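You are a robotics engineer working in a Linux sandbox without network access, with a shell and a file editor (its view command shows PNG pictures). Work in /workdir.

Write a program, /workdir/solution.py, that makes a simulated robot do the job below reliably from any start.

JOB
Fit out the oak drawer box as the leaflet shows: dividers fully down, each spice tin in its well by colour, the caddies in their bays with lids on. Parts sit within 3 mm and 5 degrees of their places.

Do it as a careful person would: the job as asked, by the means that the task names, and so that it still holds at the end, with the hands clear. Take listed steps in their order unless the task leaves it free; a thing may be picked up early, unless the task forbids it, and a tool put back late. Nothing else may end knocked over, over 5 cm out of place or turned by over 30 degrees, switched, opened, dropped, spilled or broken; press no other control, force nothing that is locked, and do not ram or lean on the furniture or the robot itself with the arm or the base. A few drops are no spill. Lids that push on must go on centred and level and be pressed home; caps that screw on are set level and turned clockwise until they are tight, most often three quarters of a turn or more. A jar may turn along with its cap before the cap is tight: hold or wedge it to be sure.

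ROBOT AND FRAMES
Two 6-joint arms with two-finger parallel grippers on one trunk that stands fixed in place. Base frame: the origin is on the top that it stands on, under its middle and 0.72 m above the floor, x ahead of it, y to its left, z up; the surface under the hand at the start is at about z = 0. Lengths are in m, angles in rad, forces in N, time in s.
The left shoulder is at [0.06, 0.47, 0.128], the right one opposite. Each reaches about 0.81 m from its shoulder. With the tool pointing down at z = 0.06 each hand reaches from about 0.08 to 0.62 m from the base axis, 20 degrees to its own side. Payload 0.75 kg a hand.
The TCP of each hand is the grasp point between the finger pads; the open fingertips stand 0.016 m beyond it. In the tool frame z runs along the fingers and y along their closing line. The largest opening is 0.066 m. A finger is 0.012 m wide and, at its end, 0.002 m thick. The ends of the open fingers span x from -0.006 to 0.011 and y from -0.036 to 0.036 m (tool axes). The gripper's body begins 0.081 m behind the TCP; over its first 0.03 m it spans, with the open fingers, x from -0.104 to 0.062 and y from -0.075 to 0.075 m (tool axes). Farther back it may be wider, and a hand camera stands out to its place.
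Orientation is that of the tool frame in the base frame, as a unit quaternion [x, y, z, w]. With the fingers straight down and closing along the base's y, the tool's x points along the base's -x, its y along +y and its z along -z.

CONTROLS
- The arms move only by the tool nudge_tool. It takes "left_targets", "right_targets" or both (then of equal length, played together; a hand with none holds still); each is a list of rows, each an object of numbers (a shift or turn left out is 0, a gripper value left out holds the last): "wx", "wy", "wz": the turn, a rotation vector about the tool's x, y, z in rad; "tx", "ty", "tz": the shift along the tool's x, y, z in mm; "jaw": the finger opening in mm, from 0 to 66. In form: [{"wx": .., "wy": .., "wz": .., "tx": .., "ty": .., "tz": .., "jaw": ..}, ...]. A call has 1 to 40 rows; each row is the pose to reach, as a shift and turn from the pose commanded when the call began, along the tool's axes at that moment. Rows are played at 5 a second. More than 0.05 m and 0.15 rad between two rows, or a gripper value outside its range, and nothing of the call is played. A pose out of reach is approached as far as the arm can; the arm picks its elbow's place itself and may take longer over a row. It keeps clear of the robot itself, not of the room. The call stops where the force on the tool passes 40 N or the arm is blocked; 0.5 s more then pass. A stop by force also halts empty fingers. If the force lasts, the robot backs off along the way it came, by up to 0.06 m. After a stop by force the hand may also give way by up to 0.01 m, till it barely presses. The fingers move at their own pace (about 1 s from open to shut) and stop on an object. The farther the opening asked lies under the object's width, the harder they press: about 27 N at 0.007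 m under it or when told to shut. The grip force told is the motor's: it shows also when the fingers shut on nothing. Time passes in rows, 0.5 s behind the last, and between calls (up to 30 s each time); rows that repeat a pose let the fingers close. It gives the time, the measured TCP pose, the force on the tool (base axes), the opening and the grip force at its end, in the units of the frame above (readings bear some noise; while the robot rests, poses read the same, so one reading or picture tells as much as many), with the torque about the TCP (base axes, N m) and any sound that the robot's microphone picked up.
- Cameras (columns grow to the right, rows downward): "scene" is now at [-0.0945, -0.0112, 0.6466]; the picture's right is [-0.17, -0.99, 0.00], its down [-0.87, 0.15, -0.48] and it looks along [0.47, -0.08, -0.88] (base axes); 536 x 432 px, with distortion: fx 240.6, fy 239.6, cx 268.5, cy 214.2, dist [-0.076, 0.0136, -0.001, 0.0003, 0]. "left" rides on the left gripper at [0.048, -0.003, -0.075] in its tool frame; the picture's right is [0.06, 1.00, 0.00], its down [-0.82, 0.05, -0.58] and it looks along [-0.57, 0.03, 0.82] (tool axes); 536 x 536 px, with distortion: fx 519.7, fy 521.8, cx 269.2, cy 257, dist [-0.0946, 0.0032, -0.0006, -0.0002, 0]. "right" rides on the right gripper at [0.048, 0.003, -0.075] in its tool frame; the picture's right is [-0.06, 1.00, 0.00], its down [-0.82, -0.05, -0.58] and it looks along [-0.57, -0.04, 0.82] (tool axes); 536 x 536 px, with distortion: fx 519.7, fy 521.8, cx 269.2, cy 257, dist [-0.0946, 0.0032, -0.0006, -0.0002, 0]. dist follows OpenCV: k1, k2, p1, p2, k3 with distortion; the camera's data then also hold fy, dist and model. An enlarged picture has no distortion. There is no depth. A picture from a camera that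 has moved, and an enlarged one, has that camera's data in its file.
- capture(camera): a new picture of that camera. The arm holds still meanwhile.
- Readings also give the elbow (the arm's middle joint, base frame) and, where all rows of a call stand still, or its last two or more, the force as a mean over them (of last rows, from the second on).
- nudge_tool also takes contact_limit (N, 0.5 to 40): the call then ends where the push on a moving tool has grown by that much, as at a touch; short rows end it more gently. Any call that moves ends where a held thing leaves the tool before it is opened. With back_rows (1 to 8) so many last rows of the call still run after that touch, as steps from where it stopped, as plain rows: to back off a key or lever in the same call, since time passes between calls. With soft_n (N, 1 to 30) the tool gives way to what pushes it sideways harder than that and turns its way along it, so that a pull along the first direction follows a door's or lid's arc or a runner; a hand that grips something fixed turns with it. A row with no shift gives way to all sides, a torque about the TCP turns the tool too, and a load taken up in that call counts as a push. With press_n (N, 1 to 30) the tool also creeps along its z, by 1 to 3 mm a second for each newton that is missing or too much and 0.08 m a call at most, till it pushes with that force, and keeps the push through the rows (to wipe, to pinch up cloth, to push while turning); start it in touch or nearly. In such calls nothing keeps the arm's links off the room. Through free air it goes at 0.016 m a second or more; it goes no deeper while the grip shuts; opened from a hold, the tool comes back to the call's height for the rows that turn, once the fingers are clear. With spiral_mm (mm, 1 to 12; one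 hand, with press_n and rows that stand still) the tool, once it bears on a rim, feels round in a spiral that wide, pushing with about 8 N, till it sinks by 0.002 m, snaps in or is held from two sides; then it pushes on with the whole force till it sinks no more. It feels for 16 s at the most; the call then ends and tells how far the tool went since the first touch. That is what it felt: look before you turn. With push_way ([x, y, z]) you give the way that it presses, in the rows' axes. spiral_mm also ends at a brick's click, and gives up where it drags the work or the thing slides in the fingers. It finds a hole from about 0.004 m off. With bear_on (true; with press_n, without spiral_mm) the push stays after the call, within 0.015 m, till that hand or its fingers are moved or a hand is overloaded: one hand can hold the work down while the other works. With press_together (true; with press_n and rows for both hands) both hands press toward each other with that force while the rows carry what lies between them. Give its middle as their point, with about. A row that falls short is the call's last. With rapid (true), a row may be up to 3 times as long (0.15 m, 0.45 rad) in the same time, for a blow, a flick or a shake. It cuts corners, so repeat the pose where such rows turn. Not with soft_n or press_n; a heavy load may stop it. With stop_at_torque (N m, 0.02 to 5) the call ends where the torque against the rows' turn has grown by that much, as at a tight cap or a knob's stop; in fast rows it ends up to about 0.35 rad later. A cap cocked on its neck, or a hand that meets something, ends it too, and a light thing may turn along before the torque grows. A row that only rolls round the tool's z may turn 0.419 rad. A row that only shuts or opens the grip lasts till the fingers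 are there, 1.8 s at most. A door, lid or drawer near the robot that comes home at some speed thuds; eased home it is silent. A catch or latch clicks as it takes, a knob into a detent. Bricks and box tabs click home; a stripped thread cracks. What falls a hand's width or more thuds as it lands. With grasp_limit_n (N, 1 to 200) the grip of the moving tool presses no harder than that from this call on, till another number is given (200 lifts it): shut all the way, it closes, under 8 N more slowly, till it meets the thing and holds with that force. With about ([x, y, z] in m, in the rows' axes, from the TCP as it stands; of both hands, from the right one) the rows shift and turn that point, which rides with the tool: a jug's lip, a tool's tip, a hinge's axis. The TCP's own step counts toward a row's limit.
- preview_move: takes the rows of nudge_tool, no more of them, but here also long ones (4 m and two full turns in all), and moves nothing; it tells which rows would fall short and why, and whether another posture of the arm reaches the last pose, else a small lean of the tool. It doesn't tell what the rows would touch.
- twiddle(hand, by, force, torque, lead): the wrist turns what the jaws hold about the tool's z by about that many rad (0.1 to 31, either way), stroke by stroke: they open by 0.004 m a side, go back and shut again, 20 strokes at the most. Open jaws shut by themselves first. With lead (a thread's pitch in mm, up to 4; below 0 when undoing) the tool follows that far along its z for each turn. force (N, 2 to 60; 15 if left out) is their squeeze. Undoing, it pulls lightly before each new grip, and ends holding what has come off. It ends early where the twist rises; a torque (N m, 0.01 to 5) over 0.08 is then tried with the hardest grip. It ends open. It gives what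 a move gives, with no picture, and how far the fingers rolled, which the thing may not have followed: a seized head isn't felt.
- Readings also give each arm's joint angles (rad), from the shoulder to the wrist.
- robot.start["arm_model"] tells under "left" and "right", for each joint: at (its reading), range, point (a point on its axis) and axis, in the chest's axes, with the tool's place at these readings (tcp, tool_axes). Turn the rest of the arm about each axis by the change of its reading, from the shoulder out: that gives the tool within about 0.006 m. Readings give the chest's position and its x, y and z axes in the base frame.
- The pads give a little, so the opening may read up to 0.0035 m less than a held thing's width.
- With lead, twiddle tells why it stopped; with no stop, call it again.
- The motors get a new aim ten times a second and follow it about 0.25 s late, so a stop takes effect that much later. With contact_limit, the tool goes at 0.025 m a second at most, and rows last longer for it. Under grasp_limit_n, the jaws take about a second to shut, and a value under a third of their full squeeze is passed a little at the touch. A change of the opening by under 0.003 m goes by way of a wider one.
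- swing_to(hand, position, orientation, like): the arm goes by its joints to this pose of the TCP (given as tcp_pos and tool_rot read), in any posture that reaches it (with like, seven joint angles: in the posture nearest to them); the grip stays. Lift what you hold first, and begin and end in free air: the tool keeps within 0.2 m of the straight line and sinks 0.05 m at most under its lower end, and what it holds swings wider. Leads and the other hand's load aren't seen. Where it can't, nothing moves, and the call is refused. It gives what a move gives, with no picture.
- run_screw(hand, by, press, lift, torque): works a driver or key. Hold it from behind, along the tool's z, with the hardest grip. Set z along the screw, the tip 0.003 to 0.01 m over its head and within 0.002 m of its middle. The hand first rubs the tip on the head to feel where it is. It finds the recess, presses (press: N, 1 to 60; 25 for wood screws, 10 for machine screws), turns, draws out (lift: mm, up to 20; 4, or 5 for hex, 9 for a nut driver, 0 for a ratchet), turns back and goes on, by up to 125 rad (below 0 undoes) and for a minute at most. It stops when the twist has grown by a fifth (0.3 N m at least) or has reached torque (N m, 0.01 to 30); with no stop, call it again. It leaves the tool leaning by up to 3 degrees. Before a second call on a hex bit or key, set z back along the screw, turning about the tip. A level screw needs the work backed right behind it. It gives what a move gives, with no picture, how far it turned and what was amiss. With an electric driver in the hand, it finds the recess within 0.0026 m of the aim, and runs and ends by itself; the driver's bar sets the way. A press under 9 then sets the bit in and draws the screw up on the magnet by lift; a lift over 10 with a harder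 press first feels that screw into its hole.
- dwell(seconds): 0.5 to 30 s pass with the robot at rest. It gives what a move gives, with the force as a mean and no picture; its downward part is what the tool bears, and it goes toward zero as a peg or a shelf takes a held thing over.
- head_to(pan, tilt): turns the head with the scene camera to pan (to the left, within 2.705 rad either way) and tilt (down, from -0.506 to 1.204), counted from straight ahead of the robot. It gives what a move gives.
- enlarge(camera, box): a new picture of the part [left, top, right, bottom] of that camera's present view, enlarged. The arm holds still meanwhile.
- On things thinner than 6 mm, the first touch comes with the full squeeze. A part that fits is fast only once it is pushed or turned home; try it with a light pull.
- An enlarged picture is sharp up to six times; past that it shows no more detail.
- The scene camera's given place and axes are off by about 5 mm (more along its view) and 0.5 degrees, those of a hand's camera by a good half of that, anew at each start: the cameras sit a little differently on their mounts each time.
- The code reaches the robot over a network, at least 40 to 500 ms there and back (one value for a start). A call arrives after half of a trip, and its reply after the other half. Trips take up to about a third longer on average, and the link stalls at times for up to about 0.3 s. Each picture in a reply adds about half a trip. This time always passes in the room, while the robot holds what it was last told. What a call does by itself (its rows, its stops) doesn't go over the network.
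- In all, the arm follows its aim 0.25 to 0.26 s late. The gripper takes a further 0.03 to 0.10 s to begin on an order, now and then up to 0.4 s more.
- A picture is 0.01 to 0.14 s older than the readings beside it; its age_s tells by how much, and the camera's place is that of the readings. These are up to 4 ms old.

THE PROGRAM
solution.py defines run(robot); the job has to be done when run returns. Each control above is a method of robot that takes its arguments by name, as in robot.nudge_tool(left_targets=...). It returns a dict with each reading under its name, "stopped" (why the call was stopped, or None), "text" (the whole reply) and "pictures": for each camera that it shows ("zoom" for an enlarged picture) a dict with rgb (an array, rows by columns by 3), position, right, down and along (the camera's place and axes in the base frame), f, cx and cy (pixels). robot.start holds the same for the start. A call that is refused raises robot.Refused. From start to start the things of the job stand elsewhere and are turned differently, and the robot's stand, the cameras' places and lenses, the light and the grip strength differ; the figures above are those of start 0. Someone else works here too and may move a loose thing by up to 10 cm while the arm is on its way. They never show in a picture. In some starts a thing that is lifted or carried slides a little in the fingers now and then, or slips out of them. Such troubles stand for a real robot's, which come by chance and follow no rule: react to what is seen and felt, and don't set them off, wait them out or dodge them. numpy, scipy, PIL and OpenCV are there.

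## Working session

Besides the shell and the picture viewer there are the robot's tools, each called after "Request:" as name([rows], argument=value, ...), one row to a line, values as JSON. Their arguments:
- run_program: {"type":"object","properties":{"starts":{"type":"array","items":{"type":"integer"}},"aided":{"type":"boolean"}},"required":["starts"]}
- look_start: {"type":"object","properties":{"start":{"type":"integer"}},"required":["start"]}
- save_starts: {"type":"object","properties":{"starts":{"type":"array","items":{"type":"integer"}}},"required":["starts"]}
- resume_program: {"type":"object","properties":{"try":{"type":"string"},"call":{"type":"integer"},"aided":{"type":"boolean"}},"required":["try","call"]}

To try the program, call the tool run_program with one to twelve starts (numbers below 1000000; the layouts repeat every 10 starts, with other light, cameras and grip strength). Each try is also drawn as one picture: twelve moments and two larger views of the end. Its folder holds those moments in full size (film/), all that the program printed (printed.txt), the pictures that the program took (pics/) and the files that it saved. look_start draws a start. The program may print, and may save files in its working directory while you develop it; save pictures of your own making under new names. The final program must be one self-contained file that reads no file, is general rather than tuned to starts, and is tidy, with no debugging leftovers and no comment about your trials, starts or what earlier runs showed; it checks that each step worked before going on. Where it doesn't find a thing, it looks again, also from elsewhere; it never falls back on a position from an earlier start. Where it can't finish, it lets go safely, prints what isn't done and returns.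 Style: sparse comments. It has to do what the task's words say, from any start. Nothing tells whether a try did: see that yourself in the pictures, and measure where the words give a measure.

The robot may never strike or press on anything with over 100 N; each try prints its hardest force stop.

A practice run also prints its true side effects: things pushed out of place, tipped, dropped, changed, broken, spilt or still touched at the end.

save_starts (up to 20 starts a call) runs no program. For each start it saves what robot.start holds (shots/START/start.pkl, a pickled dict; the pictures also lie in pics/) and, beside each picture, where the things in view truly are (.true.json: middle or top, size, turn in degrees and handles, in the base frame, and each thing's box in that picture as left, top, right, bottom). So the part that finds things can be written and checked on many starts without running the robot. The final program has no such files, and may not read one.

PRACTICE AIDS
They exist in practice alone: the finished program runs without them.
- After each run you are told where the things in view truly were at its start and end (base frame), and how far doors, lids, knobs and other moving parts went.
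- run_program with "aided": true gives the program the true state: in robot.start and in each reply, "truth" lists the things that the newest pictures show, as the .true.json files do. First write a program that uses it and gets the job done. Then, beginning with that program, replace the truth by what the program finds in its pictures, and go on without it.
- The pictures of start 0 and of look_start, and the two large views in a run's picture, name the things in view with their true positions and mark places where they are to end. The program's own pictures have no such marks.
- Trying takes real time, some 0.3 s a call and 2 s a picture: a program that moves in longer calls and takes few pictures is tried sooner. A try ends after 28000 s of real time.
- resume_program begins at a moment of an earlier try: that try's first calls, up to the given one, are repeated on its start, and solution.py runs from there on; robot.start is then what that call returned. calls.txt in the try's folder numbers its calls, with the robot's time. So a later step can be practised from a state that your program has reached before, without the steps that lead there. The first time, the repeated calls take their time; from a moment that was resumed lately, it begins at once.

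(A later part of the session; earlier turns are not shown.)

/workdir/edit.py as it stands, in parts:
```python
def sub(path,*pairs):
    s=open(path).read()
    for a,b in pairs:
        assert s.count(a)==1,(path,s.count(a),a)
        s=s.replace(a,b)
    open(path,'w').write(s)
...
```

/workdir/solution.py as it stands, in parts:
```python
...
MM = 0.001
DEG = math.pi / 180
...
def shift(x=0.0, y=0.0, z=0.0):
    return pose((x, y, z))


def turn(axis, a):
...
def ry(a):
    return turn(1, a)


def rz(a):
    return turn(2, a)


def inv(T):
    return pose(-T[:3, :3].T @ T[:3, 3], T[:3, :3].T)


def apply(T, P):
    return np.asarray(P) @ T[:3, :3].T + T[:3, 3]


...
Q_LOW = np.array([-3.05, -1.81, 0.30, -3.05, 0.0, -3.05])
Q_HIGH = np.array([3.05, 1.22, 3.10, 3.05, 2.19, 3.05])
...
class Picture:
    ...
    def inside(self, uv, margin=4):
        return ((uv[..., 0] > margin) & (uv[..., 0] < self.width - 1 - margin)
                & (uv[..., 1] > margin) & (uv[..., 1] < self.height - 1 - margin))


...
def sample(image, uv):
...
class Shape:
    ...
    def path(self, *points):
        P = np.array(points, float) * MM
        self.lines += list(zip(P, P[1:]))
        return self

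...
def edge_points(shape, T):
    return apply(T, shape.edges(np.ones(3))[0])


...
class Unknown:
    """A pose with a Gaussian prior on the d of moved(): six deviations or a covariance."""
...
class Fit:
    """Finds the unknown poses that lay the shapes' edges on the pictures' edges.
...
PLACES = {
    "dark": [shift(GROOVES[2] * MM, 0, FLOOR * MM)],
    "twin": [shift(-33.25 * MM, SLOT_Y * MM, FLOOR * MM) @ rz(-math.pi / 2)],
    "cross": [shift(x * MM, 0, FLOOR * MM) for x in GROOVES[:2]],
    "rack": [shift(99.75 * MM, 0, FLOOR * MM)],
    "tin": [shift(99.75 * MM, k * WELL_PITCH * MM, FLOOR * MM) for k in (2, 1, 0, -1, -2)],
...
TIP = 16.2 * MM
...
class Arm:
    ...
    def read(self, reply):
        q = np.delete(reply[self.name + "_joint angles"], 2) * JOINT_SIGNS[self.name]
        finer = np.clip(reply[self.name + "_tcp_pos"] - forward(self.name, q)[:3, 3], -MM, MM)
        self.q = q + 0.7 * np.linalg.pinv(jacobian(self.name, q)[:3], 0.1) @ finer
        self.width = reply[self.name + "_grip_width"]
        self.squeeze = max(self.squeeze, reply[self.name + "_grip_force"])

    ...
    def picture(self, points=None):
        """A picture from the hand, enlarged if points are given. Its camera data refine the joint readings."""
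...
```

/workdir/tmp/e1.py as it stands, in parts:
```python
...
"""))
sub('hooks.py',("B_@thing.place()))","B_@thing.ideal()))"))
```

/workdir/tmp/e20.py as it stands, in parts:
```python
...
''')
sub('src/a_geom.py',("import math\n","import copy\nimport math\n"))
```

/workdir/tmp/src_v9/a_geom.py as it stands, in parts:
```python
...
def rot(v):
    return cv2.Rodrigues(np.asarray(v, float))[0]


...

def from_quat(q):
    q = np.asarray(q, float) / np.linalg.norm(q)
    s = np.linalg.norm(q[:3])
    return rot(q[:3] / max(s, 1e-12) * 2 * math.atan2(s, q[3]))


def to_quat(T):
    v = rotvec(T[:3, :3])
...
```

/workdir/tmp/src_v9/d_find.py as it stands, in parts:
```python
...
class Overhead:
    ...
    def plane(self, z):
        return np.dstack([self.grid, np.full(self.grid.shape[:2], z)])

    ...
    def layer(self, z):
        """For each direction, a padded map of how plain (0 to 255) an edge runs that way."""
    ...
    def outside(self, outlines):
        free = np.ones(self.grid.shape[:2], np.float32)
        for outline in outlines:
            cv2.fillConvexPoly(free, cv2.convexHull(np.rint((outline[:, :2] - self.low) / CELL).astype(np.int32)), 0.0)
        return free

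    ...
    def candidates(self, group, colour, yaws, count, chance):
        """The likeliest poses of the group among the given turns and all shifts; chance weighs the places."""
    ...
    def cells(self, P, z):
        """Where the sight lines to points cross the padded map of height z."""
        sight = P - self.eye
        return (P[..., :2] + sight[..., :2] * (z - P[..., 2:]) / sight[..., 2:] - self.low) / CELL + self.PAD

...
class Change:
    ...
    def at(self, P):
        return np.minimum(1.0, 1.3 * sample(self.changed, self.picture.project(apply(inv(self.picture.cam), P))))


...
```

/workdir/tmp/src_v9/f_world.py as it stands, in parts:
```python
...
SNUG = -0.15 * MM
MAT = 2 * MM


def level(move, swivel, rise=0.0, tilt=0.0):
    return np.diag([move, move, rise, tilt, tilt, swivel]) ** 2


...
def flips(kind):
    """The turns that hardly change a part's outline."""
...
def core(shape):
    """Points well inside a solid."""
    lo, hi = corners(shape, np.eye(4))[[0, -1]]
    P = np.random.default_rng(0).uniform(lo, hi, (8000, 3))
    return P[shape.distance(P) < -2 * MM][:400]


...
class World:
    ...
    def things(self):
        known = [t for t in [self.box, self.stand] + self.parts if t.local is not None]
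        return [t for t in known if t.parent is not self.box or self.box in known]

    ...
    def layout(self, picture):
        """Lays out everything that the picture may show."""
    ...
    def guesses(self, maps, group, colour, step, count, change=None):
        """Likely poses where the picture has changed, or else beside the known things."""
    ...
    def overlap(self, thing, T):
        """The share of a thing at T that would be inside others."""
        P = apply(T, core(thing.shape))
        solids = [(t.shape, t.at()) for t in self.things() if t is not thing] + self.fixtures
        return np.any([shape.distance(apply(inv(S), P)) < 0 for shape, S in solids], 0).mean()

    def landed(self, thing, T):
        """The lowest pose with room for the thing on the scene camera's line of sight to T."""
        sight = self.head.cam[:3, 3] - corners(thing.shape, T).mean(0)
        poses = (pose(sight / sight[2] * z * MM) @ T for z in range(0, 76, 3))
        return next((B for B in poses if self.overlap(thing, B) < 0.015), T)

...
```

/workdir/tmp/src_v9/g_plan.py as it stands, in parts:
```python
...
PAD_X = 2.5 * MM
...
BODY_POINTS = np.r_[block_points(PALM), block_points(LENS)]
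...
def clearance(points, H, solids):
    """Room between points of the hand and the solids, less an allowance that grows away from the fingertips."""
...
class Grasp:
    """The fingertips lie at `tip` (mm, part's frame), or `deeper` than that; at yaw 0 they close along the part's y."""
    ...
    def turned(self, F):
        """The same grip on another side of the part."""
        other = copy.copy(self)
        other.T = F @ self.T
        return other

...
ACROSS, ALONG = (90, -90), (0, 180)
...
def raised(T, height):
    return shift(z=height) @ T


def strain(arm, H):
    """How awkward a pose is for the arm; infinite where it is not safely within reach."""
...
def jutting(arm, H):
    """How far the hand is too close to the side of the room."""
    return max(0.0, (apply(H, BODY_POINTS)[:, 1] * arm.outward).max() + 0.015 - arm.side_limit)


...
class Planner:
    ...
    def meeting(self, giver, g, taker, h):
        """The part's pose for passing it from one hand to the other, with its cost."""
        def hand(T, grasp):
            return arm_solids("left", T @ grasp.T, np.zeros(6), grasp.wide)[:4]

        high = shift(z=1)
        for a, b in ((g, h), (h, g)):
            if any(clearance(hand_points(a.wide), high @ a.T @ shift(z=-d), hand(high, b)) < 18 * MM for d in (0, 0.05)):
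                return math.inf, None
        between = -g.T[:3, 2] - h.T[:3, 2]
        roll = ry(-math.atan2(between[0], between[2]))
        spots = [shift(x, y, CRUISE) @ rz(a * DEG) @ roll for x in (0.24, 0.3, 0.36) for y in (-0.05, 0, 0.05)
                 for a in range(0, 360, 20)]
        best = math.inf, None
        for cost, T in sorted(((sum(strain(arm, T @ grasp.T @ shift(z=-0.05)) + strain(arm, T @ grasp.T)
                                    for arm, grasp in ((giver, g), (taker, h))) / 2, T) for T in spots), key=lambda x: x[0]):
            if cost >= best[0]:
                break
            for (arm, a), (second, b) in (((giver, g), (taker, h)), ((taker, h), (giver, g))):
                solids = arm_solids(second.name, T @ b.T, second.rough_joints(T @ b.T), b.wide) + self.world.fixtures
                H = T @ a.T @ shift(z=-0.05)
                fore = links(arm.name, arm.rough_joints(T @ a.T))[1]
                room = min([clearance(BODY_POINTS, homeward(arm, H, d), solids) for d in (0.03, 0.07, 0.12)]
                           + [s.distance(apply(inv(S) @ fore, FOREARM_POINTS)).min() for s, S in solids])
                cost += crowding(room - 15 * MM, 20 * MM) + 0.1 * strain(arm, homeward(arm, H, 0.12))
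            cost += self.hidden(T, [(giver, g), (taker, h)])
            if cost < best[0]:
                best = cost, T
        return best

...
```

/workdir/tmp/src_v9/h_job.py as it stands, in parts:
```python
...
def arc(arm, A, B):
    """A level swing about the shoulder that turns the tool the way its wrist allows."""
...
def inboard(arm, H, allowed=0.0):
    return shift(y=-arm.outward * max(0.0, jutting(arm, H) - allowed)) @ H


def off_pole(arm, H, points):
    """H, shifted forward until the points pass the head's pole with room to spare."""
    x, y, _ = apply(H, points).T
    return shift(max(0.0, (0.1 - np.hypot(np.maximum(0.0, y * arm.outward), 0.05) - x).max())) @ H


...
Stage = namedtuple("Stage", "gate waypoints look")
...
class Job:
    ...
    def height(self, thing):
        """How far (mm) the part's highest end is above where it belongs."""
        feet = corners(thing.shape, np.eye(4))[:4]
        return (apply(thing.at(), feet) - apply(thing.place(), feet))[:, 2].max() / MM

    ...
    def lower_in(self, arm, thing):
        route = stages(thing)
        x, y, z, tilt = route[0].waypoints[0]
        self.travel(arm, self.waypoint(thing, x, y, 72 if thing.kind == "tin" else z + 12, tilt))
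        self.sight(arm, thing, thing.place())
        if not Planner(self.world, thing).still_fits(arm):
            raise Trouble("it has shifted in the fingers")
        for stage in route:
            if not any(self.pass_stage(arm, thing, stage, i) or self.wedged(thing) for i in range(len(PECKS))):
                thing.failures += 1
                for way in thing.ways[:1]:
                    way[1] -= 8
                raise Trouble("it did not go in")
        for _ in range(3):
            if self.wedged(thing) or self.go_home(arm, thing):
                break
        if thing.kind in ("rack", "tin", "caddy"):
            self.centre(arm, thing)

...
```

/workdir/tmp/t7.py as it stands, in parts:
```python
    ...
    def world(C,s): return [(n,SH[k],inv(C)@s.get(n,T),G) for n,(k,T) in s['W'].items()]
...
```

```bash
cd /workdir && awk 'length > 120 {print FILENAME":"FNR":"$0}' src/*.py; cat edit.py
```

```text
src/d_find.py:35:        return sample(self.picture.log, uv) - self.picture.tint, self.picture.inside(uv) * sample(self.picture.weight, uv)
src/d_find.py:112:            self.layers[z, blur] = np.array([cv2.GaussianBlur(cv2.dilate(m, kernel), (0, 0), blur / 2.5) for m in self.layer(z)])
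src/d_find.py:120:        moves, back = np.unique(np.rint(self.cells(middle + shifts, z) - self.cells(middle, z)) @ strides, return_inverse=True)
src/d_find.py:132:    for tries, turns, reach, step, blur, keep in ((1500, wide, 9, 5, 3, 40), (12, narrow, 2, 4, 2, 15), (14, narrow / 2, 2, 2, 1, 4)):
src/f_world.py:122:        return max((edge_points(t.shape, t.at())[:, 2].max() for t in self.things() if t.parent not in self.arms), default=0)
src/f_world.py:215:            found += m.candidates(group, colour, yaws, count, 0.6 + change.at(m.plane(0.02)) if change else m.outside(taken))
src/f_world.py:235:        far = thing.last_seen is not None and math.dist(T[:2, 3], thing.last_seen[0][:2, 3]) > 0.22 and thing.kind != "tin"
src/f_world.py:254:        fit = Fit({"head": Unknown(picture.cam, level(0, 0, 8 * MM, 0.01)), "box": Unknown(box.local, level(6 * MM, 0.01))},
src/f_world.py:381:        rolls = {"tin": (0, 90), "caddy": (0, 45, 90, 270), "lid": (0,), "rack": (0,)}.get(thing.kind, range(0, 180, 30))
src/f_world.py:385:            seeds += [self.landed(thing, T @ rest) for T, _ in self.guesses(maps, [(shape, rest)], thing.colour, step, 4, change)]
src/f_world.py:387:        rated = [(score + 0.2 * change.at(apply(T, core(shape))).mean(), T) for score, T in rated if self.overlap(thing, T) < 0.1]
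src/f_world.py:406:            score += 0.15 * max(back, change.at(apply(T, core(thing.shape))).mean()) - 0.03 * (np.abs(T[2, :3]).max() < 0.99)
src/g_plan.py:90:        places = {"twin": (0, -12, 12, -56, 56, -70, 70, -82, 82)}.get(kind, (0, -12, -28, -46, 46, -64, 64, -82, 82, -100, 100))
src/g_plan.py:112:        outer = [Grasp((0, y, 40), a, p, 55, 1 + abs(y) / 60) for y in (0, -22, 22) for a in ACROSS for p in (0, -20, 20, -45, 45)]
src/g_plan.py:113:        return ([Grasp((x, y, 42), a, p, 5, 0.6) for x in (-10, 10) for y in (-41.5, 41.5) for a in ALONG for p in slants]
src/g_plan.py:171:    if q is None or (q < Q_LOW + (0.1, 0.1, 0.2, 0.3, 0.4, 0.15)).any() or (q > Q_HIGH - (0.1, 0.1, 0.2, 0.3, 0.06, 0.15)).any():
src/g_plan.py:207:        usable = [g for g in options if clearance(hand_points(g.wide), raised(g.T, 1), [(thing.shape, shift(z=1))]) > 1.5 * MM]
src/g_plan.py:306:                if self.world.overlap(self.thing, raised(B, 2 * MM)) > sunk + 0.6 * distance or not 0.08 < B[0, 3] < 0.58:
src/g_plan.py:322:            if any(clearance(hand_points(a.wide), high @ a.T @ shift(z=-d), hand(high, b)) < 18 * MM for d in (0, 0.05)):
src/g_plan.py:330:                                    for arm, grasp in ((giver, g), (taker, h))) / 2, T) for T in spots), key=lambda x: x[0]):
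src/g_plan.py:389:            sides = [resting(thing.shape, turn(axis, a * DEG)) for axis in (1, 0)[:1 + (thing.kind == "caddy")] for a in ACROSS]
src/g_plan.py:394:            spots += [(1.5, box @ shift(BAYS[1][0, 3], y, 48 * MM) @ rz(a * DEG)) for y in (-0.03, -0.065) for a in ACROSS]
src/g_plan.py:411:                    c, hold = min(((c + self.picking(*h, T), h) for c, h in options), key=lambda x: x[0], default=(math.inf, None))
src/g_plan.py:444:        plans = [Plan(picks[h] + h[1].cost + cost + spent, h, None, h, goal, None) for h, (cost, goal) in places.items()]
src/h_job.py:89:        route = [Stage(54, [(x, -3, 58, 0), (x, -3, 47, 0)], False), Stage(40, [(-x, 2.8, 43, 0), (-x, 2.8, 34, 0)], False)]
src/h_job.py:120:        via = [off_pole(arm, inboard(arm, H, max(jutting(arm, A), jutting(arm, B))), bulk) for H in arc(arm, up, over)[:-1]]
src/h_job.py:202:        easy = strain(arm, aside) < strain(arm, view) + 0.5 and clearance(BODY_POINTS, aside, self.world.fixtures) > 0.02
src/h_job.py:240:                seeds = [shift(PAD_X, 0, 0.6 * TIP + slide) @ ry(pitch * DEG) @ rz(yaw * DEG) @ shift(-PAD_X, 0, -0.6 * TIP)
src/h_job.py:241:                         @ before for pitch in range(-45, 46, 15) for slide in (-0.007, 0, 0.007) for yaw in (-12, 0, 12)]
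src/h_job.py:436:            goals = [(rack, inv(rack.seat) @ PLACES["tin"][world.tins.index(thing)]) for rack in [world.rack] if rack.done]
src/h_job.py:466:                if not thing.done and thing in self.world.dividers and self.height(thing) < (38 if thing.kind == "twin" else 48):
def sub(path,*pairs):
    s=open(path).read()
    for a,b in pairs:
        assert s.count(a)==1,(path,s.count(a),a)
        s=s.replace(a,b)
    open(path,'w').write(s)
def cut(path,a,b,new):
    s=open(path).read(); assert s.count(a)==1,(path,s.count(a),a); i=s.index(a); j=s.index(b,i+len(a)) if b else len(s)
    open(path,'w').write(s[:i]+new+s[j:])
```

```bash
cd /workdir && cp solution.py tmp/v9_before_wrap.py && cat > tmp/wrap.py <<'EOF'
import sys; sys.path.insert(0,'/workdir')
from edit import sub
sub('src/d_find.py',
("        return sample(self.picture.log, uv) - self.picture.tint, self.picture.inside(uv) * sample(self.picture.weight, uv)\n",
 "        seen = self.picture.inside(uv) * sample(self.picture.weight, uv)\n        return sample(self.picture.log, uv) - self.picture.tint, seen\n"),
("np.array([cv2.GaussianBlur(cv2.dilate(m, kernel), (0, 0), blur / 2.5) for m in self.layer(z)])",
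 "np.array([cv2.GaussianBlur(cv2.dilate(m, kernel), (0, 0), blur / 2.5)\n                                             for m in self.layer(z)])"),
("        moves, back = np.unique(np.rint(self.cells(middle + shifts, z) - self.cells(middle, z)) @ strides, return_inverse=True)\n",
 "        moves = np.rint(self.cells(middle + shifts, z) - self.cells(middle, z)) @ strides\n        moves, back = np.unique(moves, return_inverse=True)\n"),
("    for tries, turns, reach, step, blur, keep in ((1500, wide, 9, 5, 3, 40), (12, narrow, 2, 4, 2, 15), (14, narrow / 2, 2, 2, 1, 4)):\n",
 "    rounds = (1500, wide, 9, 5, 3, 40), (12, narrow, 2, 4, 2, 15), (14, narrow / 2, 2, 2, 1, 4)\n    for tries, turns, reach, step, blur, keep in rounds:\n"),
)
sub('src/f_world.py',
("        return max((edge_points(t.shape, t.at())[:, 2].max() for t in self.things() if t.parent not in self.arms), default=0)\n",
 "        tops = [edge_points(t.shape, t.at())[:, 2].max() for t in self.things() if t.parent not in self.arms]\n        return max(tops, default=0)\n"),
("            found += m.candidates(group, colour, yaws, count, 0.6 + change.at(m.plane(0.02)) if change else m.outside(taken))\n",
 "            chance = 0.6 + change.at(m.plane(0.02)) if change else m.outside(taken)\n            found += m.candidates(group, colour, yaws, count, chance)\n"),
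("        far = thing.last_seen is not None and math.dist(T[:2, 3], thing.last_seen[0][:2, 3]) > 0.22 and thing.kind != \"tin\"\n",
 "        far = (thing.last_seen is not None and math.dist(T[:2, 3], thing.last_seen[0][:2, 3]) > 0.22\n               and thing.kind != \"tin\")\n"),
("        rolls = {\"tin\": (0, 90), \"caddy\": (0, 45, 90, 270), \"lid\": (0,), \"rack\": (0,)}.get(thing.kind, range(0, 180, 30))\n",
 "        rolls = ROLLS.get(thing.kind, range(0, 180, 30))\n"),
("MAT = 2 * MM\n", "MAT = 2 * MM\nROLLS = {\"tin\": (0, 90), \"caddy\": (0, 45, 90, 270), \"lid\": (0,), \"rack\": (0,)}\n"),
("            seeds += [self.landed(thing, T @ rest) for T, _ in self.guesses(maps, [(shape, rest)], thing.colour, step, 4, change)]\n",
 "            guesses = self.guesses(maps, [(shape, rest)], thing.colour, step, 4, change)\n            seeds += [self.landed(thing, T @ rest) for T, _ in guesses]\n"),
("change.at(apply(T, core(shape))).mean(), T) for score, T in rated if self.overlap(thing, T) < 0.1]",
 "change.at(apply(T, core(shape))).mean(), T)\n                 for score, T in rated if self.overlap(thing, T) < 0.1]"),
("            score += 0.15 * max(back, change.at(apply(T, core(thing.shape))).mean()) - 0.03 * (np.abs(T[2, :3]).max() < 0.99)\n",
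 "            askew = np.abs(T[2, :3]).max() < 0.99\n            score += 0.15 * max(back, change.at(apply(T, core(thing.shape))).mean()) - 0.03 * askew\n"),
("        fit = Fit({\"head\": Unknown(picture.cam, level(0, 0, 8 * MM, 0.01)), \"box\": Unknown(box.local, level(6 * MM, 0.01))},\n                  [self.layout(picture)])\n",
 "        fit = Fit({\"head\": Unknown(picture.cam, level(0, 0, 8 * MM, 0.01)),\n                   \"box\": Unknown(box.local, level(6 * MM, 0.01))}, [self.layout(picture)])\n"),
)
sub('src/g_plan.py',
("        places = {\"twin\": (0, -12, 12, -56, 56, -70, 70, -82, 82)}.get(kind, (0, -12, -28, -46, 46, -64, 64, -82, 82, -100, 100))\n",
 "        places = ((0, -12, 12, -56, 56, -70, 70, -82, 82) if kind == \"twin\"\n                  else (0, -12, -28, -46, 46, -64, 64, -82, 82, -100, 100))\n"),
("1 + abs(y) / 60) for y in (0, -22, 22) for a in ACROSS for p in (0, -20, 20, -45, 45)]",
 "1 + abs(y) / 60)\n                 for y in (0, -22, 22) for a in ACROSS for p in (0, -20, 20, -45, 45)]"),
("        return ([Grasp((x, y, 42), a, p, 5, 0.6) for x in (-10, 10) for y in (-41.5, 41.5) for a in ALONG for p in slants]\n                + [g.turned(F) for g in outer for F in flips(kind)])\n",
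 "        ends = [Grasp((x, y, 42), a, p, 5, 0.6)\n                for x in (-10, 10) for y in (-41.5, 41.5) for a in ALONG for p in slants]\n        return ends + [g.turned(F) for g in outer for F in flips(kind)]\n"),
("    if q is None or (q < Q_LOW + (0.1, 0.1, 0.2, 0.3, 0.4, 0.15)).any() or (q > Q_HIGH - (0.1, 0.1, 0.2, 0.3, 0.06, 0.15)).any():\n",
 "    low, high = Q_LOW + (0.1, 0.1, 0.2, 0.3, 0.4, 0.15), Q_HIGH - (0.1, 0.1, 0.2, 0.3, 0.06, 0.15)\n    if q is None or (q < low).any() or (q > high).any():\n"),
("        usable = [g for g in options if clearance(", "        usable = [g for g in options\n                  if clearance("),
("                if self.world.overlap(self.thing, raised(B, 2 * MM)) > sunk + 0.6 * distance or not 0.08 < B[0, 3] < 0.58:\n",
 "                blocked = self.world.overlap(self.thing, raised(B, 2 * MM)) > sunk + 0.6 * distance\n                if blocked or not 0.08 < B[0, 3] < 0.58:\n"),
("hand(high, b)) < 18 * MM for d in (0, 0.05)):", "hand(high, b)) < 18 * MM\n                   for d in (0, 0.05)):"),
("""        for cost, T in sorted(((sum(strain(arm, T @ grasp.T @ shift(z=-0.05)) + strain(arm, T @ grasp.T)
                                    for arm, grasp in ((giver, g), (taker, h))) / 2, T) for T in spots), key=lambda x: x[0]):
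""",
"""        strains = [sum(strain(arm, T @ grasp.T @ shift(z=-0.05)) + strain(arm, T @ grasp.T)
                       for arm, grasp in ((giver, g), (taker, h))) / 2 for T in spots]
        for cost, T in sorted(zip(strains, spots), key=lambda x: x[0]):
"""),
("turn(axis, a * DEG)) for axis in (1, 0)[:1 + (thing.kind == \"caddy\")] for a in ACROSS]",
 "turn(axis, a * DEG))\n                     for axis in (1, 0)[:1 + (thing.kind == \"caddy\")] for a in ACROSS]"),
("48 * MM) @ rz(a * DEG)) for y in (-0.03, -0.065) for a in ACROSS]", "48 * MM) @ rz(a * DEG))\n                      for y in (-0.03, -0.065) for a in ACROSS]"),
("for c, h in options), key=lambda x: x[0], default=(math.inf, None))", "for c, h in options),\n                                  key=lambda x: x[0], default=(math.inf, None))"),
("h, None, h, goal, None) for h, (cost, goal) in places.items()]", "h, None, h, goal, None)\n                 for h, (cost, goal) in places.items()]"),
)
sub('src/h_job.py',
("(x, -3, 47, 0)], False), Stage(40,", "(x, -3, 47, 0)], False),\n                 Stage(40,"),
("        via = [off_pole(arm, inboard(arm, H, max(jutting(arm, A), jutting(arm, B))), bulk) for H in arc(arm, up, over)[:-1]]\n",
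 "        allowed = max(jutting(arm, A), jutting(arm, B))\n        via = [off_pole(arm, inboard(arm, H, allowed), bulk) for H in arc(arm, up, over)[:-1]]\n"),
("        easy = strain(arm, aside) < strain(arm, view) + 0.5 and clearance(BODY_POINTS, aside, self.world.fixtures) > 0.02\n",
 "        easy = (strain(arm, aside) < strain(arm, view) + 0.5\n                and clearance(BODY_POINTS, aside, self.world.fixtures) > 0.02)\n"),
("""                seeds = [shift(PAD_X, 0, 0.6 * TIP + slide) @ ry(pitch * DEG) @ rz(yaw * DEG) @ shift(-PAD_X, 0, -0.6 * TIP)
                         @ before for pitch in range(-45, 46, 15) for slide in (-0.007, 0, 0.007) for yaw in (-12, 0, 12)]
""",
"""                pads = shift(PAD_X, 0, 0.6 * TIP)
                seeds = [pads @ shift(z=slide) @ ry(pitch * DEG) @ rz(yaw * DEG) @ inv(pads) @ before
                         for pitch in range(-45, 46, 15) for slide in (-0.007, 0, 0.007) for yaw in (-12, 0, 12)]
"""),
("            goals = [(rack, inv(rack.seat) @ PLACES[\"tin\"][world.tins.index(thing)]) for rack in [world.rack] if rack.done]\n",
 "            well = PLACES[\"tin\"][world.tins.index(thing)]\n            goals = [(world.rack, inv(world.rack.seat) @ well)] if world.rack.done else []\n"),
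("""            for _ in range(3):
                if not thing.done and thing in self.world.dividers and self.height(thing) < (38 if thing.kind == "twin" else 48):
""",
"""            for _ in range(3 if thing in self.world.dividers else 0):
                if not thing.done and self.height(thing) < (38 if thing.kind == "twin" else 48):
"""),
)
EOF
python tmp/wrap.py && ./build.sh && awk 'length > 120' solution.py | wc -l && cat > tmp/names.py <<'EOF'
import ast,builtins,symtable,sys,re
src=open('/workdir/solution.py').read()
top=symtable.symtable(src,'s','exec')
defined={s.get_name() for s in top.get_symbols() if s.is_assigned() or s.is_imported() or s.is_namespace()}
def walk(t):
    for s in t.get_symbols():
        if s.is_global() and s.is_referenced() and s.get_name() not in defined and not hasattr(builtins,s.get_name()): print('undefined',t.get_name(),s.get_name())
        if t.get_type()=='function' and s.is_local() and s.is_assigned() and not s.is_referenced() and s.get_name()!='_':
            def used(t,n): return any((n in [x.get_name() for x in c.get_symbols() if x.is_free()]) for c in t.get_children())
            if not used(t,s.get_name()): print('unused local',t.get_name(),s.get_name())
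    for c in t.get_children(): walk(c)
walk(top)
tree=ast.parse(src)
for n in ast.walk(tree):
    if isinstance(n,(ast.FunctionDef,ast.ClassDef)) and len(re.findall(r'\b'+n.name+r'\b',src))<2: print('unused def',n.name)
for n in defined:
    if len(re.findall(r'\b'+n+r'\b',src))<2: print('unused global',n)
EOF
python tmp/names.py; rm -rf tmp/src_v9; cp -r src tmp/src_v9
```

```text
2543 solution.py
0
unused local hides y
unused local linearise layout
unused local solve cov
unused local dark_shape z
unused local board x
unused local twin_shape notch
unused local layer vivid
unused local agreement kernel
unused local agreement along
unused local overview ys
unused local find_box front
unused local overlap P
unused local after_fall axes
unused local finger_points y0
unused local finger_points y1
unused local grasps leans
unused local rescue_grasps slants
unused local rescue_grasps quarter
unused local __init__ usable
unused local drags cost
unused local meeting roll
unused local meeting fore
unused local free_spots box
unused local free_spots old
unused local free_spots sides
unused local by_letting_go lowest
unused local plan T
unused local plan spent
unused local arc at
unused local travel bulk
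unused local travel height
unused local travel allowed
unused local calibrate fingers
unused local measure pads
unused local centre H
unused local open_goals taken
unused def from_quat
unused def run
unused global run
unused global from_quat
```

```bash
cd /workdir && grep -ln from_quat *.py tmp/*.py | head; python - <<'EOF'
from edit import sub
f='''def from_quat(q):
    q = np.asarray(q, float) / np.linalg.norm(q)
    s = np.linalg.norm(q[:3])
    return rot(q[:3] / max(s, 1e-12) * 2 * math.atan2(s, q[3]))


'''
sub('src/a_geom.py',(f,''))
h=open('hooks.py').read()
open('hooks.py','w').write('\n\n'+f+h)
EOF
./build.sh; python tmp/names.py | grep -v "unused local"; rm -rf tmp/src_v9; cp -r src tmp/src_v9; cp solution.py tmp/solution_v9.py; python -c "import solution"
```

```text
dev.py
solution.py
tmp/t1.py
tmp/v9_before_wrap.py
2537 solution.py
unused def run
unused global run
```

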